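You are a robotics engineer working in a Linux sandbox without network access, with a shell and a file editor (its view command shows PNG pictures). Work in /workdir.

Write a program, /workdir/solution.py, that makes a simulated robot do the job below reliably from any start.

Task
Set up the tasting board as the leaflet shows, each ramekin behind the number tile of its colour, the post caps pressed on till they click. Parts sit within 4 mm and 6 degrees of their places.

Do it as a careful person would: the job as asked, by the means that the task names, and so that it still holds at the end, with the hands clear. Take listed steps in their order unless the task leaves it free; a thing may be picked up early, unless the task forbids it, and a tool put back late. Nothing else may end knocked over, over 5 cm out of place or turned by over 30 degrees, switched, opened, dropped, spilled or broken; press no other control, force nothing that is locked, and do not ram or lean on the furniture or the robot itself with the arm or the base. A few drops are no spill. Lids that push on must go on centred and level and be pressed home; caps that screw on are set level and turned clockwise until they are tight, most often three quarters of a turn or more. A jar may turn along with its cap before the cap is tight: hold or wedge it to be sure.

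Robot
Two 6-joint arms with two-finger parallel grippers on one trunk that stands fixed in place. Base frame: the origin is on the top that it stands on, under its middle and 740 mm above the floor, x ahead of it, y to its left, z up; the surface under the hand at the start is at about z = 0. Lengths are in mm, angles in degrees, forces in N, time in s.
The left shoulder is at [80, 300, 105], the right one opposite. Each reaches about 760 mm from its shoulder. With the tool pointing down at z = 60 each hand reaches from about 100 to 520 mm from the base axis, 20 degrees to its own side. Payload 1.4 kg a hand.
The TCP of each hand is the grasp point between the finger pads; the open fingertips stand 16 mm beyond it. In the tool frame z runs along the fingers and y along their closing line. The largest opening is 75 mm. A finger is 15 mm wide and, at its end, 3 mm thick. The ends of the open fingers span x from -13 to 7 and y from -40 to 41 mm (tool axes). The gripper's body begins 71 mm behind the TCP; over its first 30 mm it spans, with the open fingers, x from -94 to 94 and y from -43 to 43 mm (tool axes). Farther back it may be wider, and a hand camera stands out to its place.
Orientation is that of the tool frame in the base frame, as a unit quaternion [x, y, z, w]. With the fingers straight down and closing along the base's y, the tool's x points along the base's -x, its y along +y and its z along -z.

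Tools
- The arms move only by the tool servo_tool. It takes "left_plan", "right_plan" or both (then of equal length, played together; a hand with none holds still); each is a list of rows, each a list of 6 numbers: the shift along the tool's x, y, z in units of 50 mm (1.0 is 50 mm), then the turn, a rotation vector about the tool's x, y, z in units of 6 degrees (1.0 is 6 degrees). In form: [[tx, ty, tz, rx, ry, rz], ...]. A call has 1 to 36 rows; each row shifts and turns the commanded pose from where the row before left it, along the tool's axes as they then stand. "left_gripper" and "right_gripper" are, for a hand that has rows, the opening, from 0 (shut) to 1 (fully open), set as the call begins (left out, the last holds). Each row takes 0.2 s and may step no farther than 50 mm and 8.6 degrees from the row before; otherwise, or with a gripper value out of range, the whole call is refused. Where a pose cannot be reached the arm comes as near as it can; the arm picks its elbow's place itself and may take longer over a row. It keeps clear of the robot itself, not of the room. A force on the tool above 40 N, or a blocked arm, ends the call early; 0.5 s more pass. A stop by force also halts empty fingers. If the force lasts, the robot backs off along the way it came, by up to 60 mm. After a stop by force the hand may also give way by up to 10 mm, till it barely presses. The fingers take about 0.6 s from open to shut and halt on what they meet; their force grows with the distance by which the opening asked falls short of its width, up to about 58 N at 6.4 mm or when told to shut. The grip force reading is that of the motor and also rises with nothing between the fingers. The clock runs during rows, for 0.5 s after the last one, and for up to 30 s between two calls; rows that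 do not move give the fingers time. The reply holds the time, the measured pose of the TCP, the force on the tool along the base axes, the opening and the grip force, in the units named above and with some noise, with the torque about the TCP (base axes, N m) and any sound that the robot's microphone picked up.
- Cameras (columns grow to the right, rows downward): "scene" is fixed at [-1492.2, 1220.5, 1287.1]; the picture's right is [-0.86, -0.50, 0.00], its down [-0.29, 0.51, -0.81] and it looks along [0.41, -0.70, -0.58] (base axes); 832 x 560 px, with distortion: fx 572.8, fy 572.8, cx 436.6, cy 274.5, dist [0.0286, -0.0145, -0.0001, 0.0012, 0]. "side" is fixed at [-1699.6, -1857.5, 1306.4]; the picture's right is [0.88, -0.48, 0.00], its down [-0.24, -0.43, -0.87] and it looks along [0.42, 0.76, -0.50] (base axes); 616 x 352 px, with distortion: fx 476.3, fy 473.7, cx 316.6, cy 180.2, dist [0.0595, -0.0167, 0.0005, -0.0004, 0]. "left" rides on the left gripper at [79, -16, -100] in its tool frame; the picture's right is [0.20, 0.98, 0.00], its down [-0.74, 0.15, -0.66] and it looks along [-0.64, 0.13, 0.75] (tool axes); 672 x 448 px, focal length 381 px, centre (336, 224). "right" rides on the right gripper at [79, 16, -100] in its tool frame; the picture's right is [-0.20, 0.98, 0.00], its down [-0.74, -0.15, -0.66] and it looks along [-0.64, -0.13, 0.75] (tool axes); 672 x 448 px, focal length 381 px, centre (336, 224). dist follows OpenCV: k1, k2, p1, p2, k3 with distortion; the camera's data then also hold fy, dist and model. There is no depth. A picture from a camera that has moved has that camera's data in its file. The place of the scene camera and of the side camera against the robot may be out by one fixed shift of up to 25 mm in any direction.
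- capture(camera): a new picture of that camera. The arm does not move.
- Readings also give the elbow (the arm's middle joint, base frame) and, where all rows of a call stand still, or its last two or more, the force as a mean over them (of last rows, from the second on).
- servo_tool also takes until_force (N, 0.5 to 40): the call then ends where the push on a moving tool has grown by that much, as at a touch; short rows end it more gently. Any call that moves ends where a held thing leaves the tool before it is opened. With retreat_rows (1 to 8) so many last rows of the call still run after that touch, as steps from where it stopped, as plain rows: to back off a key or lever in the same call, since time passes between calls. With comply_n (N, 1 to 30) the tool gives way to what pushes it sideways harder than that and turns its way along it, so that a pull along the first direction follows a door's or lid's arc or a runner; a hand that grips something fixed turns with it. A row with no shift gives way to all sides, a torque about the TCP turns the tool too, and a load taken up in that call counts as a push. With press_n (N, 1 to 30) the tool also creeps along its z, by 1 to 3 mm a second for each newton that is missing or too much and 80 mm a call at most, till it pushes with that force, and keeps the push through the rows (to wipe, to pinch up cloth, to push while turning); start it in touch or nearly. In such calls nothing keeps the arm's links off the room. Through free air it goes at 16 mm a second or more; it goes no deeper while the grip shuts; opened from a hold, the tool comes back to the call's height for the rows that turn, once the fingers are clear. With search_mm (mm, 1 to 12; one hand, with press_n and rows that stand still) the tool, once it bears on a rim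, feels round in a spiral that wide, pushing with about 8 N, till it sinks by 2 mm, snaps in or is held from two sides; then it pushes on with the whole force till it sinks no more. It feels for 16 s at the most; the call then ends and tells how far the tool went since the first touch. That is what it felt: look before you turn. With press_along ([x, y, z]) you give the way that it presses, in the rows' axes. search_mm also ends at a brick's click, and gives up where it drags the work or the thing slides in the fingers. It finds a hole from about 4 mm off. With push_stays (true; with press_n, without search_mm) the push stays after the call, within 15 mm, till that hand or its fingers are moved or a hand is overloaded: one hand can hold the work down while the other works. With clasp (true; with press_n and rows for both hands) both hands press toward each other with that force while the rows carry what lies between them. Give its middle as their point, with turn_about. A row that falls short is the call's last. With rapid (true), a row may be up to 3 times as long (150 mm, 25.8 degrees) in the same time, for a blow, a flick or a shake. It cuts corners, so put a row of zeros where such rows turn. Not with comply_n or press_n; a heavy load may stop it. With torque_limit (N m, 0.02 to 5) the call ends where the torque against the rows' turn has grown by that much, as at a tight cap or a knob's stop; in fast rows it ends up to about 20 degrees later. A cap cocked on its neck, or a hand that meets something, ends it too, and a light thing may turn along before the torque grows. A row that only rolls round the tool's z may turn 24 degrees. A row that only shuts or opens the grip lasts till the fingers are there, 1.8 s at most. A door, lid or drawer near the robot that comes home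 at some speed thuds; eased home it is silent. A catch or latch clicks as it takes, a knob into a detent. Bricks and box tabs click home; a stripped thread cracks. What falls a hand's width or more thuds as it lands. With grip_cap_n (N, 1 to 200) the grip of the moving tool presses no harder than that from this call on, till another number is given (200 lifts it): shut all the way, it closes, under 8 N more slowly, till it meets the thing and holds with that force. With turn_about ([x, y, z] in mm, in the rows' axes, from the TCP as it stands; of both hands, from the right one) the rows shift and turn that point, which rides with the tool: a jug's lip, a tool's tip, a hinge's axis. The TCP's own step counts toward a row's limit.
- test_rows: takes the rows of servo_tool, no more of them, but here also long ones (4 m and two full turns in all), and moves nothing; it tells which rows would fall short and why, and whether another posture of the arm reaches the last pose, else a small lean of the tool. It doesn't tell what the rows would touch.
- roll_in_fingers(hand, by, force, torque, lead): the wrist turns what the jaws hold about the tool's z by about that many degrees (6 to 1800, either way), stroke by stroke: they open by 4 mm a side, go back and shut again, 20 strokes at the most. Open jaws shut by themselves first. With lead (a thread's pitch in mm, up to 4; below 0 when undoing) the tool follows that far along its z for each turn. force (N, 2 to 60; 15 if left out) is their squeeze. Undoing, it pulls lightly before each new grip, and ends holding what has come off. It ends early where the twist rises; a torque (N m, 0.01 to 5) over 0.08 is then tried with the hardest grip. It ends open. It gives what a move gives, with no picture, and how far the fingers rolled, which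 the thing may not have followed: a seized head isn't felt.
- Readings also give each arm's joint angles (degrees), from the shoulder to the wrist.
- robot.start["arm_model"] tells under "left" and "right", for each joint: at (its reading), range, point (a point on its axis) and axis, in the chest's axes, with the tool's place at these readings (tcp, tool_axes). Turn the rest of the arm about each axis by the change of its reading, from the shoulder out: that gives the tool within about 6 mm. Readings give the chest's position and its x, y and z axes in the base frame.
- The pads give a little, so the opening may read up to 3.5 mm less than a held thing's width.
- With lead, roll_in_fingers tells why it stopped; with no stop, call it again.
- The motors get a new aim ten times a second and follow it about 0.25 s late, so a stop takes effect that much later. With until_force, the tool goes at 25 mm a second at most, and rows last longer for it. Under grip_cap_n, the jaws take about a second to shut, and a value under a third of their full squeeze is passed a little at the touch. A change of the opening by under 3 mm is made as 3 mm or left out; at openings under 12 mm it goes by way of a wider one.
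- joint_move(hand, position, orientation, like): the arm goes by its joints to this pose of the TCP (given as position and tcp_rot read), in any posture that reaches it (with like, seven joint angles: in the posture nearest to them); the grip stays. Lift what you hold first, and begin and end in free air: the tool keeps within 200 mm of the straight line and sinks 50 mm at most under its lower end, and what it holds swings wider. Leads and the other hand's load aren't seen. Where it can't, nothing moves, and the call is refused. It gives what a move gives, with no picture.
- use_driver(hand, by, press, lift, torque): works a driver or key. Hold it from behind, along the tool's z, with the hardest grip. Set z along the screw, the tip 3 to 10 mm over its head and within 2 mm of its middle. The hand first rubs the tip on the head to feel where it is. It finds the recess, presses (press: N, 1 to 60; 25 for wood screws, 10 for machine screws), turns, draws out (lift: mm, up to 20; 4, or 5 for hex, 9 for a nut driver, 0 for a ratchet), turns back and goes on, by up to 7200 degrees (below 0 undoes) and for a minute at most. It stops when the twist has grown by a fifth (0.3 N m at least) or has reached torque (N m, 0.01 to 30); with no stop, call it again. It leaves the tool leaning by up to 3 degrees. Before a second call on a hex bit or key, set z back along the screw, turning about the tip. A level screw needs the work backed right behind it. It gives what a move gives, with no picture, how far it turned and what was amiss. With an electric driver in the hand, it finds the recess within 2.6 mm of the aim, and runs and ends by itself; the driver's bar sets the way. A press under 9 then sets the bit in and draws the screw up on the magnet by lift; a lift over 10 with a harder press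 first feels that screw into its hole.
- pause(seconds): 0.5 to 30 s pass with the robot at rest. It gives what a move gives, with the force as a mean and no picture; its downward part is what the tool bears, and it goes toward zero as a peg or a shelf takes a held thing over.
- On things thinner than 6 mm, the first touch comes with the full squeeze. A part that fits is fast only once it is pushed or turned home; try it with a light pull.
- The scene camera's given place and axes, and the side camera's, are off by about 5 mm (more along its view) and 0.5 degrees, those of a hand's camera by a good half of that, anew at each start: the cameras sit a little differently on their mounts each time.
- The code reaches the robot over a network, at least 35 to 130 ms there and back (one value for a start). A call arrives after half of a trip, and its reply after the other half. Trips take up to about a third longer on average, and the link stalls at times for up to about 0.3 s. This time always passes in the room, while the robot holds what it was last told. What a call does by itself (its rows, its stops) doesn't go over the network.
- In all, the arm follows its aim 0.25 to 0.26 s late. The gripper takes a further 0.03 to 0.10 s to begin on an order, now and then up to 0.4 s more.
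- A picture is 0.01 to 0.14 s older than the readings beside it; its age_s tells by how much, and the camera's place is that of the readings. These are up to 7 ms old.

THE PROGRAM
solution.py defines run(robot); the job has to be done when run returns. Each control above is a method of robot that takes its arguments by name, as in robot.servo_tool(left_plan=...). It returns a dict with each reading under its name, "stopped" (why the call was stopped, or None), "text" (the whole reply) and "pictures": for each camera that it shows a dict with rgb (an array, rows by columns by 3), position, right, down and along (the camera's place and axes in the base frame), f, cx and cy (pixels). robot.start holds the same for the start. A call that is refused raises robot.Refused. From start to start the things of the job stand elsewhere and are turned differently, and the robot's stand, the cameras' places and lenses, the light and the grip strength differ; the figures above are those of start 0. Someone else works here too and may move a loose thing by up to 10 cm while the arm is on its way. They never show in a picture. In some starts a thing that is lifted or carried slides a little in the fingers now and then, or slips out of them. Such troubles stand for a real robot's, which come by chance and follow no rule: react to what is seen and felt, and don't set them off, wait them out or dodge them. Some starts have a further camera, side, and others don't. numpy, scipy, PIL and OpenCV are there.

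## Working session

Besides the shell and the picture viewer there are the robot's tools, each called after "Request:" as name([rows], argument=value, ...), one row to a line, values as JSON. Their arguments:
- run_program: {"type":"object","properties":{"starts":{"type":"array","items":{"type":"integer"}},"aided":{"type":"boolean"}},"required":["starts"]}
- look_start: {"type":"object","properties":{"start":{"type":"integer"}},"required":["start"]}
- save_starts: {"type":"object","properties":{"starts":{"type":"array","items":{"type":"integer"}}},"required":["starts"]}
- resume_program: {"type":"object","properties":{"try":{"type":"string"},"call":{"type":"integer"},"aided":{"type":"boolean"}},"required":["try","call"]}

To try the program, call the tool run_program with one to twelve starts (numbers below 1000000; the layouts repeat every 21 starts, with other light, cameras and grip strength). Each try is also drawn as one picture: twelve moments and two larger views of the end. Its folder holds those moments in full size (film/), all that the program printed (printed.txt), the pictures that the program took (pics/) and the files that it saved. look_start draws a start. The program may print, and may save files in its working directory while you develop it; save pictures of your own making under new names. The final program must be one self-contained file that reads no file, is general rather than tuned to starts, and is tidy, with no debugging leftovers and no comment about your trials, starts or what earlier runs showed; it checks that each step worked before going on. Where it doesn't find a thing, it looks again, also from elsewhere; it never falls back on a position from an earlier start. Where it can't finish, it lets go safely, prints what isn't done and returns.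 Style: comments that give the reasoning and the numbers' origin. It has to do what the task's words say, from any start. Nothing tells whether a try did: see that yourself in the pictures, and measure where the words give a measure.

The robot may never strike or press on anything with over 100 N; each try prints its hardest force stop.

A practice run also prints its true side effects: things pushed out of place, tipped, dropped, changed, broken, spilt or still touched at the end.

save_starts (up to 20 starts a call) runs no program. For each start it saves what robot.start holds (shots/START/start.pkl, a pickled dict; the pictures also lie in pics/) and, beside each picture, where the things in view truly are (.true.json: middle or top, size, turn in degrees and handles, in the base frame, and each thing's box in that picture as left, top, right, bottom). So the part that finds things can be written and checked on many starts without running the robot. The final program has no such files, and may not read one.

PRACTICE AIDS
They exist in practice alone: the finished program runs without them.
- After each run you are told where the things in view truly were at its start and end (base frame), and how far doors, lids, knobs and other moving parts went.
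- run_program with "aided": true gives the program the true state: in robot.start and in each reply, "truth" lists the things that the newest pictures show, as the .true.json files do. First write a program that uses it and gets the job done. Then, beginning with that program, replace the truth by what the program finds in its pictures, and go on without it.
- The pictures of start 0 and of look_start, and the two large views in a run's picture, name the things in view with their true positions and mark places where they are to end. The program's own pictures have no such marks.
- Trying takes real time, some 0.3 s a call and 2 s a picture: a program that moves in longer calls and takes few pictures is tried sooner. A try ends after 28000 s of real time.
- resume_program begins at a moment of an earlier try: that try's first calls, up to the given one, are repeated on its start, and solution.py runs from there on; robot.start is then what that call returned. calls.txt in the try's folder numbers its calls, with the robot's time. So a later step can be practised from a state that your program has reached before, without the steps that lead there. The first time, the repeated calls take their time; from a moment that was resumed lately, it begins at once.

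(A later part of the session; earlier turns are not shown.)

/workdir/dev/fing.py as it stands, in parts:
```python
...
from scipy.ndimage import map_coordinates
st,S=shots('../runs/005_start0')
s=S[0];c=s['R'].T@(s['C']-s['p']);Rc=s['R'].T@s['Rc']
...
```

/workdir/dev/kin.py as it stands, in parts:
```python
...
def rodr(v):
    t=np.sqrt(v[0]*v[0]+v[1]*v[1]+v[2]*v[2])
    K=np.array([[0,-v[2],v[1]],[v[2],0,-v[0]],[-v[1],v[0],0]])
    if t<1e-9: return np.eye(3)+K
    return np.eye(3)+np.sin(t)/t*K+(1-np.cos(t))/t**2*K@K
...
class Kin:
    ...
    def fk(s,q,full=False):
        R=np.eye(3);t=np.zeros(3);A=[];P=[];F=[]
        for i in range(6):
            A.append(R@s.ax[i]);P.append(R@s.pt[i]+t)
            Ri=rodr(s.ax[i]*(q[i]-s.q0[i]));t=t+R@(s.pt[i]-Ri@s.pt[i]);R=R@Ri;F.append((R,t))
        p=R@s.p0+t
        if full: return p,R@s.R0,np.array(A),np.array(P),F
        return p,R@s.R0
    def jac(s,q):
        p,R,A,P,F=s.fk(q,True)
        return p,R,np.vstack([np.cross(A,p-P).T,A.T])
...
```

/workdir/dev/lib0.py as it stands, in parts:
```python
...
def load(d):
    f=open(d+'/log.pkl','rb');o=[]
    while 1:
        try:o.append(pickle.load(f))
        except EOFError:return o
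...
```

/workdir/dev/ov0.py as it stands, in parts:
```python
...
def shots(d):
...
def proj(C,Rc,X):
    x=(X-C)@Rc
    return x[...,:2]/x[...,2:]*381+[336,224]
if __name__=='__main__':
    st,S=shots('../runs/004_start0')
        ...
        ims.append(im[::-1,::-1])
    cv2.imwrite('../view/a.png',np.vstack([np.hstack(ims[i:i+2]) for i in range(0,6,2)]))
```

```bash
cd /workdir/dev; python3 - <<'E'
from lib0 import *
from scipy.optimize import least_squares
D={'left':[],'right':[]}
for d in ('004','005'):
    log=load(f'../runs/{d}_start0');st=log[0][2];K={h:Kin(st,h) for h in D}
    for (n,k,r),(n2,k2,c) in zip(log,log[1:]):
        if n=='servo_tool' and k2=='cmd' and c['h']+'_mean force' in r:
            h=c['h'];p,R,Jm=K[h].jac(c['q']);Jm=Jm.copy();Jm[:3]/=1000
            D[h].append((Jm,c['q']-c['qc'],np.r_[r[h+'_mean force'],r[h+'_ft_torque']]))
for h in D:
    def f(x,mode):
        o=[]
        for Jm,dq,W in D[h]:
            tau=x[:6]*dq
            if mode==0: w=np.linalg.solve(Jm@Jm.T+np.diag([x[6]**2]*3+[x[7]**2]*3),Jm@tau)
            else:
                F=np.linalg.solve(Jm[:3]@Jm[:3].T+np.eye(3)*x[6]**2,Jm[:3]@tau);w=np.r_[F,np.linalg.lstsq(Jm[3:].T,tau-Jm[:3].T@F,rcond=None)[0]]
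            o.append((w-W)*[1,1,1,10,10,10])
        return np.array(o).ravel()
    for mode in (0,1):
        r=least_squares(f,np.array([80,80,80,10,10,10,.02,.02]),args=(mode,),loss='soft_l1');print(h,mode,r.x.round(3),r.fun.reshape(-1,6).std(0).round(2))
    for Jm,dq,W in D[h][5:17]: print(np.degrees(dq).round(1),(Jm.T@W).round(2),W)
E
```

```text
left 0 [ 7.2528e+01  2.7463e+01  2.0080e+02  1.1892e+01  3.5223e+01  5.6018e+01
 -1.6600e-01  2.6830e+00] [2.9  2.14 1.71 0.52 0.55 0.38]
left 1 [ 1.92670e+01  1.14420e+01  2.07993e+02 -1.10500e+00  5.90500e+00
  1.43300e+01  2.06000e-01  2.00000e-02] [3.05 2.36 1.44 0.8  0.88 0.64]
[ 0.4  2.2 -1.6  1.5 -0.9 -0.9] [ 0.1  -1.14 -3.1  -2.28 -0.11 -0.04] [ 8.44 -4.57  3.63 -0.02  0.13 -0.11]
[ 0.1 -0.8  0.1  2.1  0.8  1.2] [-0.15  1.64  3.61  2.93  0.11  0.12] [-8.41  7.07 -3.97  0.1   0.04  0.12]
[-0.5 -1.1  1.  -0.8 -1.  -1.3] [-0.28  1.63  3.49  2.84  0.18 -0.43] [-7.33  9.46 -5.98 -0.1  -0.02 -0.09]
[ 0.3  1.3 -1.1  0.1  0.8  1. ] [ 0.15 -0.95 -2.63 -1.9  -0.11  0.03] [ 5.88 -4.01  5.13  0.01 -0.02  0.13]
[ 0.6 -0.7  0.7 -0.8 -0.1  1. ] [ 0.24  1.47  3.15  2.2  -0.22  0.41] [-9.15  2.28 -5.34 -0.04 -0.1   0.08]
[-0.5  0.7  1.3 -1.3 -1.2 -1.4] [-0.37  1.27  1.69  0.71  0.09 -0.22] [-0.91  3.   -4.9  -0.12 -0.01 -0.13]
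[ 0.4 -1.3  1.8  1.1  0.9  0.9] [-0.01  1.81  3.42  2.59  0.06 -0.02] [-9.31  4.62 -3.99  0.1   0.04  0.13]
[-0.3  1.9  0.1  1.3  0.4  0.8] [ 0.01  0.02 -1.46 -1.51  0.01  0.09] [ 4.94 -5.01  0.28  0.09  0.08  0.08]
[-0.5 -1.5  1.9 -1.3 -0.2 -1. ] [-0.44  2.3   3.89  3.3   0.22 -0.4 ] [-8.66 11.03 -5.14 -0.09 -0.08 -0.09]
[ 0.4  1.4 -0.1 -0.1  0.9  1.1] [ 0.01 -0.77 -2.85 -2.24 -0.05  0.26] [ 8.95 -4.17  1.78  0.09  0.01  0.07]
[-0.5  1.8  1.6 -1.1  0.8  1.1] [-0.32  1.44  1.09 -0.02  0.08  0.08] [-0.43  0.88 -4.55  0.05 -0.15  0.08]
[-1.1  0.9 -1.2  1.3 -1.6 -1.5] [-0.39 -0.75 -2.11 -1.35  0.23 -0.18] [ 4.65 -0.74  5.67  0.05  0.09 -0.12]
right 0 [8.83260e+01 3.11510e+01 2.26452e+02 1.44060e+01 3.07520e+01 5.55270e+01
 1.66000e-01 2.54500e+00] [2.75 1.85 2.25 0.69 0.71 0.47]
right 1 [ 7.81200e+00  2.20260e+01  2.37517e+02  6.16000e+00  7.82500e+00
  1.33750e+01 -2.11000e-01  2.00000e-02] [2.9  2.1  2.08 0.78 1.01 0.62]
[ 0.3  1.1 -0.5  1.1  1.3  0.9] [ 0.09 -0.89 -2.51 -1.83 -0.02  0.05] [ 5.81  4.7   5.12 -0.12  0.08 -0.12]
[ 0.4 -1.5  1.3 -1.2  0.7  0.7] [ 0.25  1.41  3.    2.2  -0.12  0.33] [-8.54 -4.12 -5.12  0.   -0.15 -0.06]
[-0.3  0.   1.9 -1.7 -0.9 -0.8] [-0.33  1.31  1.57  0.77 -0.01 -0.14] [-1.12 -3.01 -4.54  0.14  0.04  0.06]
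[ 0.2 -1.2  0.9 -1.1  1.3  0.9] [ 0.05  1.82  3.25  2.72  0.05 -0.11] [-9.97 -6.15 -4.26  0.03 -0.17 -0.09]
[-0.4  1.4  0.4  1.9  0.7  0.4] [-0.2   1.62  1.56  0.95  0.09  0.  ] [-1.46 -1.89 -2.87 -0.14  0.08 -0.07]
[-0.1 -1.4  0.9 -1.7  0.2 -0.8] [-0.34  0.74  1.43  1.56  0.16 -0.22] [-3.87 -5.68 -1.76  0.08 -0.09  0.05]
[ 0.4  2.  -1.  -1.3  0.8  0.9] [ 0.59 -0.76 -2.56 -2.19 -0.06 -0.2 ] [ 6.02  6.39  2.84  0.01 -0.14 -0.07]
[-0.3  0.4  0.1  0.8 -1.  -1. ] [-0.34 -0.78 -2.15 -1.43  0.2  -0.12] [ 4.73  2.05  5.55 -0.06  0.12  0.11]
[ 1.  -0.3 -0.  -1.9  1.2  1.1] [ 0.57 -0.18  0.06  0.14 -0.28  0.05] [-0.73  3.05 -0.13 -0.1  -0.05 -0.09]
[-0.2  0.8 -1.4  1.8 -1.   0.3] [-0.31 -0.85 -2.19 -1.34  0.1   0.  ] [ 3.12 -0.98  5.31  0.07  0.16  0.06]
[-0.1  0.8 -1.4  1.7 -1.   0.4] [-0.51 -0.86 -2.09 -1.24  0.21 -0.06] [ 2.79 -1.59  5.16  0.03  0.18  0.06]
[-0.1  0.8 -1.4  1.7 -1.   0.3] [-0.51 -0.44 -1.24 -0.8   0.16 -0.02] [ 2.04 -1.74  2.94  0.1   0.07  0.11]
```

```bash
cd /workdir/dev; python3 - <<'E'
from lib0 import *
D={'left':[],'right':[]}
for d in ('004','005'):
    log=load(f'../runs/{d}_start0');st=log[0][2];K={h:Kin(st,h) for h in D}
    for (n,k,r),(n2,k2,c) in zip(log,log[1:]):
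        if n=='servo_tool' and k2=='cmd' and c['h']+'_mean force' in r:
            h=c['h'];p,R,A,P,F=K[h].fk(c['q'],True)
            D[h].append((p,A,P,np.degrees(c['q']-c['qc']),np.array(r[h+'_mean force']),np.array(r[h+'_ft_torque'])))
for h in D:
  for pt in (3,4,5):
    o=[]
    for j in range(6):
        X=np.array([[A[j]@np.cross(P[pt]-P[j],F)/1000 if j<3 else A[j]@T,1] for p,A,P,dq,F,T in D[h]]);y=np.array([d[3][j] for d in D[h]])
        co=np.linalg.lstsq(X,y,rcond=None)[0];o.append('kp %.0f off %.2f rms %.2f'%(57.3/co[0],co[1],(y-X@co).std()))
    print(h,pt,' | '.join(o))
E
```

```text
left 3 kp 45 off 0.00 rms 0.21 | kp 45 off 0.07 rms 0.34 | kp 41 off -0.01 rms 0.40 | kp 6 off 0.03 rms 0.38 | kp 6 off -0.08 rms 0.26 | kp 6 off 0.03 rms 0.36
left 4 kp 53 off 0.02 rms 0.20 | kp 52 off -0.09 rms 0.95 | kp 71 off -0.07 rms 0.42 | kp 6 off 0.03 rms 0.38 | kp 6 off -0.08 rms 0.26 | kp 6 off 0.03 rms 0.36
left 5 kp 52 off 0.02 rms 0.21 | kp 480 off 0.04 rms 1.08 | kp 80 off -0.04 rms 0.45 | kp 6 off 0.03 rms 0.38 | kp 6 off -0.08 rms 0.26 | kp 6 off 0.03 rms 0.36
right 3 kp 67 off 0.08 rms 0.22 | kp 44 off -0.05 rms 0.33 | kp 45 off 0.09 rms 0.48 | kp 6 off -0.11 rms 0.44 | kp 6 off 0.05 rms 0.24 | kp 6 off 0.06 rms 0.38
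right 4 kp 81 off 0.08 rms 0.22 | kp 40 off -0.27 rms 0.89 | kp 77 off 0.05 rms 0.47 | kp 6 off -0.11 rms 0.44 | kp 6 off 0.05 rms 0.24 | kp 6 off 0.06 rms 0.38
right 5 kp 81 off 0.09 rms 0.23 | kp 92 off -0.11 rms 1.08 | kp 87 off 0.08 rms 0.47 | kp 6 off -0.11 rms 0.44 | kp 6 off 0.05 rms 0.24 | kp 6 off 0.06 rms 0.38
```

```bash
cd /workdir/dev; df -h /workdir | tail -1; cat > tri0.py <<'E'
from ov0 import *
from scipy.optimize import least_squares
st,S=shots('../runs/005_start0')
import glob
files=sorted(glob.glob('../runs/005_start0/pics/*left.png')+glob.glob('../runs/005_start0/pics/*right.png'))[2:]
OFF={'left':([0.76,-1.03,1.39,-2.48,0.08,1.01],[1.9,-2.85,-0.27,-0.1,-0.41,0.05]),'right':([-1.52,1.79,-0.39,2.31,-0.66,-0.06],[-0.8,1.26,-2.06,0.28,0.08,-0.03])}
K={h:Kin(st,h) for h in OFF};V={}
for f,s in zip(files,S):
    k=K[s['h']];o,c=map(np.array,OFF[s['h']])
    p0,R0=k.fk(s['q']);p,R=k.fk(s['q']+np.radians(o))
    s['Ct']=p+R@(R0.T@(s['C']-p0)+c[:3]);s['Rt']=R@rodr(np.radians(c[3:]))@R0.T@s['Rc'];V[int(f.split('/')[-1][:3])]=s
def rectify(s,o,ex,ey,w,h,k=8):
    u,v=np.meshgrid(np.arange(-w/2,w/2,1/k),np.arange(h/2,-h/2,-1/k))
    uv=proj(s['Ct'],s['Rt'],np.array(o)+u[...,None]*ex+v[...,None]*np.array(ey)).astype(np.float32)
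    im=cv2.remap(s['rgb'][:,:,::-1].copy(),uv[...,0],uv[...,1],cv2.INTER_CUBIC)
    for t in range(0,int(h),10): cv2.line(im,(0,int((h-t)*k)),(12,int((h-t)*k)),(0,255,0));cv2.putText(im,'%d'%(o[2]-h/2+t),(14,int((h-t)*k)+4),0,.4,(0,255,0))
    return im
def facing(s,o,w,h,k=7):
    d=np.array(o,float)-s['Ct'];d[2]=0;d/=np.linalg.norm(d)
    return rectify(s,o,np.array([d[1],-d[0],0]),[0,0,1],w,h,k)
if __name__=='__main__':
    ims=[facing(V[49],[441,-183,70],44,150),facing(V[47],[512,-179,70],44,150),facing(V[59],[441,-375,70],44,150),facing(V[62],[441,-375,70],44,150),facing(V[82],[319,243,70],50,150)]
    cv2.imwrite('../view/a.png',np.hstack(ims))
E
python3 tri0.py
```

```text
/dev/vda        252G  1.7G   80G   3% /
```

View /workdir/view/a.png

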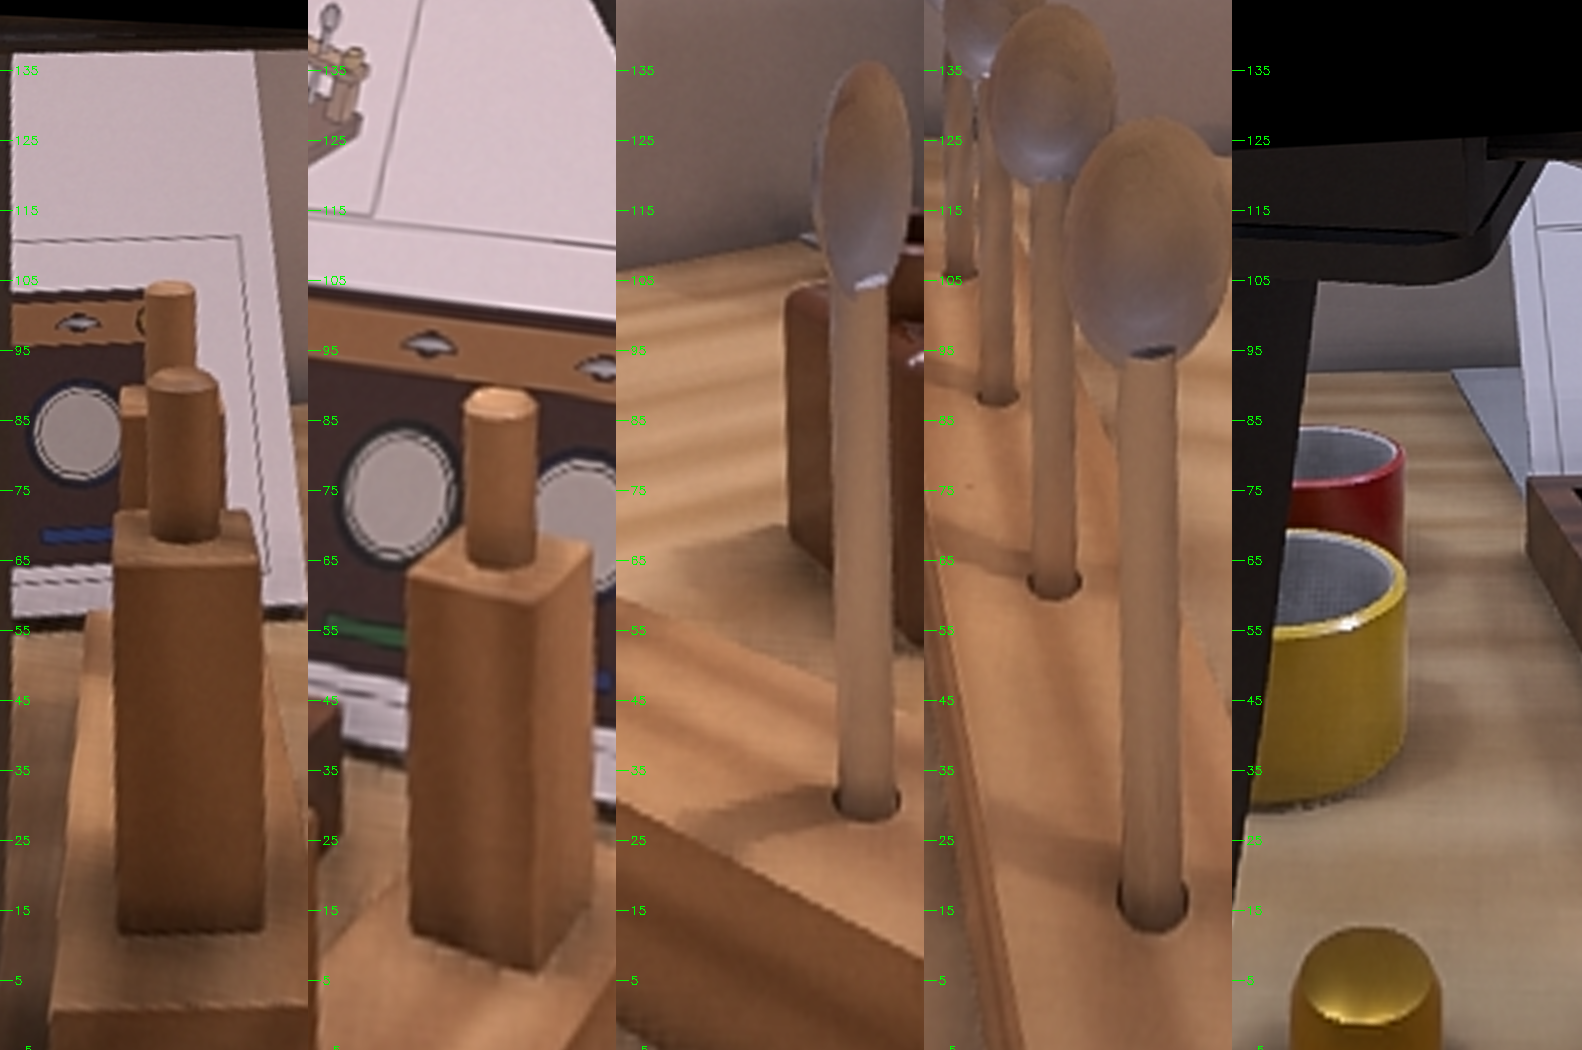

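```bash
cd /workdir; ls; ls dev runs; cat dev/kin.py; cat dev/lib0.py; cat dev/truth.py
```

```text
dev
pics
runs
shots
solution.py
start0
view
dev:
__pycache__
cal0.pkl
crop.py
errm.py
fing.py
fit0.py
kin.py
lib0.py
mont.py
ov0.py
tri0.py
truth.py

runs:
003_start0
004_start0
005_start0
import numpy as np
from scipy.spatial.transform import Rotation as Rot
J=[0,1,3,4,5,6]
def rodr(v):
    t=np.sqrt(v[0]*v[0]+v[1]*v[1]+v[2]*v[2])
    K=np.array([[0,-v[2],v[1]],[v[2],0,-v[0]],[-v[1],v[0],0]])
    if t<1e-9: return np.eye(3)+K
    return np.eye(3)+np.sin(t)/t*K+(1-np.cos(t))/t**2*K@K
def logr(R): return Rot.from_matrix(R).as_rotvec()
DOWN=np.diag([-1.,1,-1])
def rz(a): return rodr(np.radians([0,0,a]))
def ry(a): return rodr(np.radians([0,a,0]))
def rx(a): return rodr(np.radians([a,0,0]))
def ori(yaw=0,pitch=0,roll=0): return rz(yaw)@ry(-pitch)@rz(roll)@DOWN
class Kin:
    def __init__(s,start,h):
        m=start['arm_model'][h];c=np.array(start['chest position'])
        s.q0=np.radians(m['at'])[J];s.lim=np.radians(m['range'])[J]
        s.pt=np.array(m['point'])[J]+c;s.ax=np.array(m['axis'])[J];s.ax/=np.linalg.norm(s.ax,axis=1)[:,None]
        s.p0=np.array(m['tcp'])+c;u,_,v=np.linalg.svd(np.array(m['tool_axes']).T);s.R0=u@v
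    def fk(s,q,full=False):
        R=np.eye(3);t=np.zeros(3);A=[];P=[];F=[]
        for i in range(6):
            A.append(R@s.ax[i]);P.append(R@s.pt[i]+t)
            Ri=rodr(s.ax[i]*(q[i]-s.q0[i]));t=t+R@(s.pt[i]-Ri@s.pt[i]);R=R@Ri;F.append((R,t))
        p=R@s.p0+t
        if full: return p,R@s.R0,np.array(A),np.array(P),F
        return p,R@s.R0
    def jac(s,q):
        p,R,A,P,F=s.fk(q,True)
        return p,R,np.vstack([np.cross(A,p-P).T,A.T])
    def ik(s,p,R,q=None):
        q=(s.q0 if q is None else q).copy()
        W=np.array([1,1,1,200,200,200.])
        for i in range(60):
            pc,Rc,Jm=s.jac(q);e=np.r_[p-pc,logr(R@Rc.T)]*W;Jm=Jm*W[:,None]
            if np.abs(e).max()<0.01: return q,True
            d=np.linalg.solve(Jm.T@Jm+np.eye(6)*1,Jm.T@e)
            q+=d*min(1,0.4/np.abs(d).max())
        return q,False
    def margin(s,p,R):
        q,ok=s.ik(np.array(p,float),R)
        return (np.degrees(np.minimum(q-s.lim[:,0],s.lim[:,1]-q).min()) if ok else -99),np.degrees(q)
import numpy as np, pickle
from kin import *
class Log:
    def __init__(s,robot):
        s.r=robot;s.start=robot.start;s.Refused=robot.Refused;s.f=open('log.pkl','wb');pickle.dump(('start',{},robot.start),s.f)
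    def __getattr__(s,n):
        def call(**k):
            r=getattr(s.r,n)(**k);pickle.dump((n,k,r),s.f);s.f.flush();return r
        return call
    def note(s,k,v): pickle.dump(('note',k,v),s.f);s.f.flush()
def load(d):
    f=open(d+'/log.pkl','rb');o=[]
    while 1:
        try:o.append(pickle.load(f))
        except EOFError:return o
class Arm:
    def __init__(s,robot,h):
        s.robot=robot;s.h=h;s.k=Kin(robot.start,h);s.take(robot.start);s.cp,s.cR=s.p.copy(),s.R.copy()
    def take(s,r):
        s.r=r;s.p=np.array(r[s.h+'_position']);s.R=Rot.from_quat(r[s.h+'_tcp_rot']).as_matrix();s.q=np.radians(r[s.h+'_joint angles'])[J]
    def go(s,p,R,step=25,ang=5,grip=None,wait=0,quiet=False,**kw):
        p=np.array(p,float);p0,R0=s.cp,s.cR
        rv=logr(R0.T@R)
        n=int(max(1,np.ceil(np.linalg.norm(p-p0)/step),np.ceil(np.degrees(np.linalg.norm(rv))/ang)))
        out=[];Rc=R0
        for i in range(n):
            out.append([float(x) for x in list(Rc.T@(p-p0)/n/50)+list(np.degrees(rv)/n/6)])
            Rc=Rc@rodr(rv/n)
            m=s.k.margin(p0+(p-p0)*(i+1)/n,Rc)[0]
            if m<0: print('UNREACHABLE',s.h,p,m);return None
        out+=[[0.]*6]*wait
        if grip is not None: kw[s.h+'_gripper']=grip
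        while out:
            r=s.robot.servo_tool(**{s.h+'_plan':out[:36]},**kw);out=out[36:]
        s.cp,s.cR=p,R;s.take(r)
        qc=s.k.ik(p,R)[0]
        s.robot.note('cmd',dict(h=s.h,p=p,R=R,qc=qc,q=s.q))
        if not quiet: print(s.h,r['t'],'cmd',p.round(1),'err',(s.p-p).round(1),np.degrees(logr(s.R@R.T)).round(1),'dq',np.degrees(s.q-qc).round(1),r[s.h+'_ft_force'],r['stopped'])
        return r
    def snap(s):
        r=s.robot.capture(camera=s.h);s.robot.note('snap',dict(h=s.h,p=s.p,R=s.R,q=s.q));return r
import json,glob,pickle
def truth(s):
    out=[]
    for f in sorted(glob.glob(f'/workdir/shots/{s}/pics/*.true.json')):
        for t in json.load(open(f))['things']:
            if not any(o['name']==t['name'] and o['centre']==t['centre'] for o in out): out.append(t)
    return out
if __name__=='__main__':
    for s in range(21):
        st=pickle.load(open(f'/workdir/shots/{s}/start.pkl','rb'))
        print('==',s,[k for k in ('scene','side','left','right') if k in st['pictures']], st['left_position'],st['right_position'], st['pictures']['scene']['position'], st['pictures']['scene']['rgb'].shape, st['pictures']['left']['rgb'].shape, st['pictures']['left']['f'])
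        T=truth(s)
        for n in sorted(set(t['name'] for t in T)):
            L=[t for t in T if t['name']==n]
            print('  ',n,L[0]['size'],L[0]['foot_top_z'],' '.join('(%d,%d,%d|%d)'%(*t['centre'],t['yaw']) for t in L))
```

```bash
cd /workdir; cat dev/fit0.py dev/errm.py dev/tri0.py dev/mont.py dev/crop.py dev/ov0.py; cat solution.py
```

```text
from ov0 import *
from scipy.ndimage import map_coordinates
from scipy.optimize import least_squares
def seg(a,b,n):
    a=np.array(a,float);b=np.array(b,float);t=(np.arange(n)+.5)/n
    return a+(b-a)*t[:,None],np.tile((b-a)/np.linalg.norm(b-a),(n,1))
def rect(cx,cy,w,h,z,nw,nh):
    c=[(cx-w/2,cy-h/2,z),(cx+w/2,cy-h/2,z),(cx+w/2,cy+h/2,z),(cx-w/2,cy+h/2,z)]
    L=[seg(c[i],c[(i+1)%4],(nw,nh)[i%2]) for i in range(4)]
    return np.vstack([l[0] for l in L]),np.vstack([l[1] for l in L])
def circ(cx,cy,r,z,n):
    a=np.arange(n)/n*2*np.pi
    return np.c_[cx+r*np.cos(a),cy+r*np.sin(a),np.full(n,z)],np.c_[-np.sin(a),np.cos(a),0*a]
names='pitch recv recr slotv slotw sloth holev holer squ sqv sqw depth'.split()
G0=np.array([76,-5,28,-55,41,7,55,4.6,156,55,14.5,7.])
def board(g):
    pitch,recv,recr,slotv,slotw,sloth,holev,holer,squ,sqv,sqw,depth=g
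    L=[(*rect(0,0,348,140,24,40,16),0)]
    for i in range(4):
        u=(i-1.5)*pitch
        L+=[(*circ(u,recv,recr,24,32),1),(*circ(u,recv,recr,24-depth,32),2),(*rect(u,slotv,slotw,sloth,24,8,2),3),(*circ(u,holev,holer,24,10),3)]
    for s in(-1,1): L.append((*rect(s*squ,sqv,sqw,sqw,24,4,4),3))
    return np.vstack([l[0] for l in L]),np.vstack([l[1] for l in L]),np.concatenate([np.full(len(l[0]),l[2]) for l in L])
def fmask(S,h):
    ims=np.array([s['rgb'].astype(np.float32) for s in S if s['h']==h]);g=np.percentile(ims[...,0],85,axis=0)
    m=(g<(105 if h=='left' else 112))&(np.percentile(ims[...,0]-ims[...,2],75,axis=0)<25)
    m=cv2.morphologyEx(m.astype(np.uint8),cv2.MORPH_CLOSE,np.ones((7,7)));m=cv2.morphologyEx(m,cv2.MORPH_OPEN,np.ones((3,3)))
    return cv2.dilate(m,np.ones((9,9)))
def visible(P,T,K,C):
    out=np.cross(T,[0,0,1]);d=P-C;dd=d[:,:2]/np.linalg.norm(d[:,:2],axis=1)[:,None]
    far=(out[:,:2]*dd).sum(1)
    return (K==0)|(K==3)|((K==1)&(far>0.3))|((K==2)&(far>0.4)),far
def measure(s,C,Rc,P,T,K,rng,mask):
    uv=proj(C,Rc,P);o=proj(C,Rc,P+np.cross(T,[0,0,1])*.1)-uv;t=proj(C,Rc,P+T*.1)-uv;t/=np.linalg.norm(t,axis=1)[:,None]
    n=np.c_[-t[:,1],t[:,0]];n*=np.sign((n*o).sum(1))[:,None]
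    vis,far=visible(P,T,K,C)
    pol=np.where(K==2,-1,1.);pol[(K==0)&(far<0)]=-1
    ok=vis&((P-C)@Rc[:,2]>20)&(uv[:,0]>4)&(uv[:,0]<667)&(uv[:,1]>4)&(uv[:,1]<443)
    ok[ok]&=mask[uv[ok,1].astype(int),uv[ok,0].astype(int)]==0
    d=np.arange(-rng-1,rng+1.01,.5)
    X=uv[:,None]+n[:,None]*d[None,:,None]
    prof=sum(map_coordinates(s['g'],[(X+t[:,None]*k)[...,1],(X+t[:,None]*k)[...,0]],order=1,mode='nearest') for k in(-1,0,1))/3
    gr=(prof[:,2:]-prof[:,:-2])*pol[:,None];d=d[1:-1]
    j=np.argmax(gr*(1-.4*(d/rng)**2),1).clip(1,len(d)-2);i=np.arange(len(j))
    a,b,c=gr[i,j-1],gr[i,j],gr[i,j+1];off=d[j]+.5*np.clip(.5*(a-c)/np.minimum(a-2*b+c,-1e-6),-1,1)
    ok&=b>3
    return ok,uv+n*off[:,None],n
def upd(C,Rc,x): return C+x[:3],rodr(x[3:6])@Rc
def fitcam(s,C,Rc,P,T,K,mask,rngs):
    for rng in rngs:
        ok,m,n=measure(s,C,Rc,P,T,K,rng,mask)
        f=lambda x:np.r_[((proj(*upd(C,Rc,x),P[ok])-m[ok])*n[ok]).sum(1),x[:3]/20,x[3:]*5]
        r=least_squares(f,np.zeros(6),loss='cauchy',f_scale=max(.4,rng/6),x_scale=[1,1,1,.005,.005,.005]);C,Rc=upd(C,Rc,r.x)
    return C,Rc,(ok,m,n),r.fun[:-6]
if __name__=='__main__':
    st,S=shots('../runs/004_start0');S=S[:27]
    M={h:fmask(S,h) for h in('left','right')}
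    RB=rz(-82);pB=np.array([449,32,0.])
    P,T,K=board(G0)
    rs=np.random.default_rng(0)
    for s in S:
        s['g']=cv2.GaussianBlur(s['rgb'].astype(np.float32).mean(2),(0,0),.6)
        C,Rc=RB.T@(s['C']-pB),RB.T@s['Rc'];best=None
        for k in range(14):
            c0=upd(C,Rc,np.r_[rs.normal(0,4,3),rs.normal(0,.03,3)]*(k>0))
            o=fitcam(s,*c0,P,T,K,M[s['h']],(30,20,14,10,6,4,3,2))
            sc=(np.abs(o[3])<.8).sum()
            if best is None or sc>best[0]:best=(sc,o)
        s['Cb'],s['Rb']=best[1][:2];print(best[0],len(best[1][3]),end='; ')
    g=G0.copy()
    for it in range(5):
        P,T,K=board(g);ms=[measure(s,s['Cb'],s['Rb'],P,T,K,2.5,M[s['h']]) for s in S]
        def f(x):
            P=board(g+x[:12])[0]
            return np.concatenate([((proj(*upd(s['Cb'],s['Rb'],x[14+6*i:20+6*i]),P[m[0]])+x[12:14]*0-m[1][m[0]])*m[2][m[0]]).sum(1)+x[12]*(K[m[0]]==3) *0 for i,(s,m) in enumerate(zip(S,ms))])
        r=least_squares(f,np.zeros(14+6*len(S)),loss='cauchy',f_scale=.4,x_scale=np.r_[np.ones(14),np.tile([1,1,1,.005,.005,.005],len(S))],max_nfev=6)
        g+=r.x[:12]
        for i,s in enumerate(S): s['Cb'],s['Rb']=upd(s['Cb'],s['Rb'],r.x[14+6*i:20+6*i])
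        print(dict(zip(names,g.round(2).tolist())),np.median(np.abs(r.fun)))
    for s in S:
        s['Ct'],s['Rt']=RB@s['Cb']+pB,RB@s['Rb']
        print(s['h'],(s['Ct']-s['C']).round(1),np.degrees(logr(s['Rt']@s['Rc'].T)).round(2))
    pickle.dump((st,S),open('cal0.pkl','wb'))
    ims=[]
    for i in (4,8,12,18,9,25):
        s=S[i];im=s['rgb'][:,:,::-1].copy();ok=ms[i][0]
        for u in proj(s['Cb'],s['Rb'],P[ok]): im[int(round(u[1])),int(round(u[0]))]=(0,255,0)
        im[M[s['h']]>0]//=2
        ims.append(im[::-1,::-1])
    cv2.imwrite('../view/a.png',np.vstack([np.hstack(ims[i:i+2]) for i in range(0,6,2)]))
from ov0 import *
from scipy.optimize import least_squares
st,S=pickle.load(open('cal0.pkl','rb'))
K={h:Kin(st,h) for h in('left','right')}
def grav(k,q):
    p,R,A,P,F=k.fk(q,True)
    # point masses: upper arm, forearm, wrist, hand
    cs=[((P[1]+P[2])/2,1.3,1),((P[2]+P[3])/2,1.0,2),((P[3]+P[4])/2,.45,3),(P[5],.4,4),(p+R@[-44,0,-100],.7,5)]
    t=np.zeros(6)
    for c,m,last in cs:
        for i in range(last+1): t[i]+=A[i]@np.cross(c-P[i],[0,0,-9.81*m])/1000
    return t
for s in S:
    k=K[s['h']];s['tau']=grav(k,s['q']);s['sg']=np.clip(np.degrees(s['qc']-s['q'])/.5,-1,1)
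def model(x,s,use):
    k=K[s['h']];o=x[3:33] if s['h']=='left' else x[33:63]
    dq=o[:6].copy()
    if 'g' in use: dq+=o[12:18]*s['tau']
    if 'b' in use: dq+=o[18:24]*s['sg']
    if 's' in use: dq+=o[24:30]*(s['q']-k.q0)
    p0,R0=k.fk(s['q']);p,R=k.fk(s['q']+np.radians(dq))
    c=R0.T@(s['C']-p0);Rc=R0.T@s['Rc']
    C=p+R@(c+o[6:9]);Rc=R@rodr(np.radians(o[9:12]))@Rc
    Rb=rz(-82+x[2]);pb=np.array([449+x[0],32+x[1],0])
    return np.r_[Rb@s['Cb']+pb-C,np.degrees(logr(Rb@s['Rb']@Rc.T))]
for use in ('','g','b','s','gb','gbs'):
    sig=np.r_[.3,.3,.3,np.tile(np.r_[[3]*6,[3]*3,[.3]*3,[.5]*6,[.5]*6,[1]*6],2)]
    f=lambda x:np.r_[np.concatenate([model(x,s,use)/[.5,.5,.5,.12,.12,.12] for s in S]),x/sig]
    r=least_squares(f,np.zeros(63));E=np.array([model(r.x,s,use) for s in S])
    print('==',use,'rms',np.sqrt((E**2).mean(0)).round(2),'board',r.x[:3].round(2))
    for o in(r.x[3:33],r.x[33:]): print('  off',o[:6].round(2),'cam',o[6:12].round(2),'g',o[12:18].round(2),'b',o[18:24].round(2),'s',o[24:].round(2))
print(E.round(2))
print(np.array([s['tau'] for s in S[:14]]).round(1))
from ov0 import *
from scipy.optimize import least_squares
st,S=shots('../runs/005_start0')
import glob
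files=sorted(glob.glob('../runs/005_start0/pics/*left.png')+glob.glob('../runs/005_start0/pics/*right.png'))[2:]
OFF={'left':([0.76,-1.03,1.39,-2.48,0.08,1.01],[1.9,-2.85,-0.27,-0.1,-0.41,0.05]),'right':([-1.52,1.79,-0.39,2.31,-0.66,-0.06],[-0.8,1.26,-2.06,0.28,0.08,-0.03])}
K={h:Kin(st,h) for h in OFF};V={}
for f,s in zip(files,S):
    k=K[s['h']];o,c=map(np.array,OFF[s['h']])
    p0,R0=k.fk(s['q']);p,R=k.fk(s['q']+np.radians(o))
    s['Ct']=p+R@(R0.T@(s['C']-p0)+c[:3]);s['Rt']=R@rodr(np.radians(c[3:]))@R0.T@s['Rc'];V[int(f.split('/')[-1][:3])]=s
def rectify(s,o,ex,ey,w,h,k=8):
    u,v=np.meshgrid(np.arange(-w/2,w/2,1/k),np.arange(h/2,-h/2,-1/k))
    uv=proj(s['Ct'],s['Rt'],np.array(o)+u[...,None]*ex+v[...,None]*np.array(ey)).astype(np.float32)
    im=cv2.remap(s['rgb'][:,:,::-1].copy(),uv[...,0],uv[...,1],cv2.INTER_CUBIC)
    for t in range(0,int(h),10): cv2.line(im,(0,int((h-t)*k)),(12,int((h-t)*k)),(0,255,0));cv2.putText(im,'%d'%(o[2]-h/2+t),(14,int((h-t)*k)+4),0,.4,(0,255,0))
    return im
def facing(s,o,w,h,k=7):
    d=np.array(o,float)-s['Ct'];d[2]=0;d/=np.linalg.norm(d)
    return rectify(s,o,np.array([d[1],-d[0],0]),[0,0,1],w,h,k)
if __name__=='__main__':
    ims=[facing(V[49],[441,-183,70],44,150),facing(V[47],[512,-179,70],44,150),facing(V[59],[441,-375,70],44,150),facing(V[62],[441,-375,70],44,150),facing(V[82],[319,243,70],50,150)]
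    cv2.imwrite('../view/a.png',np.hstack(ims))
import cv2,sys,numpy as np
def mont(files,out='/workdir/view/a.png',cols=2,sc=1.0,flip=True):
    ims=[]
    for f in files:
        im=cv2.imread(f)
        if flip and ('left' in f or 'right' in f): im=im[::-1,::-1].copy()
        im=cv2.resize(im,(int(672*sc),int(448*sc)),interpolation=cv2.INTER_AREA if sc<1 else cv2.INTER_CUBIC)
        cv2.putText(im,f.split('/')[-1][:-4],(3,14),0,0.5,(0,255,255),1)
        ims.append(im)
    while len(ims)%cols: ims.append(np.zeros_like(ims[0]))
    cv2.imwrite(out,np.vstack([np.hstack(ims[i:i+cols]) for i in range(0,len(ims),cols)]))
if __name__=='__main__':
    mont(sys.argv[4:],'/workdir/view/'+sys.argv[1]+'.png',int(sys.argv[2]),float(sys.argv[3]))
import cv2,sys,numpy as np
def crops(L,out,cols=3,size=(500,500)):
    ims=[]
    for f,x,y,w in L:
        im=cv2.imread(f)[::-1,::-1] if isinstance(f,str) else f
        h=w*size[1]/size[0];k=size[0]/w
        im=cv2.warpAffine(np.ascontiguousarray(im),np.float32([[k,0,-(x-w/2)*k],[0,k,-(y-h/2)*k]]),size,flags=cv2.INTER_CUBIC)
        if isinstance(f,str):cv2.putText(im,f.split('/')[-1][:-4],(3,14),0,0.5,(0,255,255),1)
        ims.append(im)
    while len(ims)%cols: ims.append(np.zeros_like(ims[0]))
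    cv2.imwrite('/workdir/view/'+out+'.png',np.vstack([np.hstack(ims[i:i+cols]) for i in range(0,len(ims),cols)]))
from lib0 import *
import cv2
def shots(d):
    log=load(d);out=[];last=None;cmd={}
    for n,k,r in log:
        if n in('start','servo_tool','pause'): last=r
        if n=='note' and k=='cmd': cmd[r['h']]=r
        if n=='capture':
            h=k['camera'];p=r['pictures'][h]
            out.append(dict(h=h,rgb=p['rgb'],C=np.array(p['position']),Rc=np.array([p['right'],p['down'],p['along']]).T,last=last,qc=cmd[h]['qc'],q=np.radians(last[h+'_joint angles'])[J],
               p=np.array(last[h+'_position']),R=Rot.from_quat(last[h+'_tcp_rot']).as_matrix(),truth=r.get('truth')))
    return log[0][2],out
def proj(C,Rc,X):
    x=(X-C)@Rc
    return x[...,:2]/x[...,2:]*381+[336,224]
if __name__=='__main__':
    st,S=shots('../runs/004_start0')
    for s in S[:27:3]:
        k=Kin(st,s['h']);p,R=k.fk(s['q'])
        print(s['h'],(s['R'].T@(s['C']-s['p'])).round(2),(s['R'].T@s['Rc']).round(3).tolist(),(p-s['p']).round(1))
    print([t for t in S[7]['truth']] if isinstance(S[7]['truth'],list) else S[7]['truth'])
    ims=[]
    for i in (4,7,12,18,15,25):
        s=S[i];im=s['rgb'][:,:,::-1].copy()
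        X=np.array([[-174,-70,24],[174,-70,24],[174,70,24],[-174,70,24]])@rz(-82).T+[449,32,0]
        cv2.polylines(im,[proj(s['C'],s['Rc'],X).astype(np.int32)],True,(0,255,0),1)
        ims.append(im[::-1,::-1])
    cv2.imwrite('../view/a.png',np.vstack([np.hstack(ims[i:i+2]) for i in range(0,6,2)]))
import sys; sys.path.insert(0,'/workdir/dev')
from lib0 import *
def run(robot):
    robot=Log(robot)
    L=Arm(robot,'left');Rr=Arm(robot,'right')
    L.go([400,290,180],ori(0,25))
    Rr.go(Rr.cp+[0,0,25],Rr.cR)
    Rr.go([380,-290,200],ori(0,25))
    # fingers against the wall
    L.go([400,290,330],ori(0,70));Rr.go([400,-290,330],ori(0,70))
    for g in (1,.66,.33,0):
        for A in (L,Rr): A.go(A.cp,A.cR,grip=g,wait=4);A.snap();print(A.r[A.h+'_gripper_width'])
    # the left hand from the right one
    Rr.go([330,-130,330],ori(75,50),grip=1)
    for p,o,g in (([340,60,300],(0,30),1),([340,60,300],(0,30),0),([340,60,300],(-45,45),1),([340,60,300],(-70,60),1),([340,60,300],(20,60),1),([340,60,300],(0,80),1)):
        if L.go(p,ori(*o),wait=4,grip=g): Rr.snap();L.snap()
    L.go([350,250,200],ori(-10,30),grip=1)
    Rr.go([330,-200,220],ori(10,30))
    for p,o in (([400,-200,150],(0,5)),([420,-170,120],(20,20)),([400,-240,110],(40,20)),([370,-200,80],(0,25)),([390,-260,140],(70,10)),([380,-300,170],(0,10)),([420,-300,170],(-30,15)),([380,-330,130],(-10,35)),([390,-380,150],(30,30)),([420,-280,130],(-40,40)),([300,-200,150],(0,10)),([250,-50,120],(0,0)),([230,-50,90],(20,10)),([260,-80,120],(80,0))):
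        if Rr.go(p,ori(*o),wait=2): Rr.snap()
    Rr.go([300,-250,200],ori(10,30))
    for p,o in (([300,250,140],(0,0)),([290,240,70],(0,5)),([250,230,60],(-20,15)),([240,140,80],(-10,10)),([320,170,70],(0,0)),([330,130,70],(-80,0)),([380,270,90],(0,0)),([360,270,70],(0,25)),([200,100,140],(0,-5)),([150,100,120],(-20,-15))):
        if L.go(p,ori(*o),wait=2): L.snap()
```

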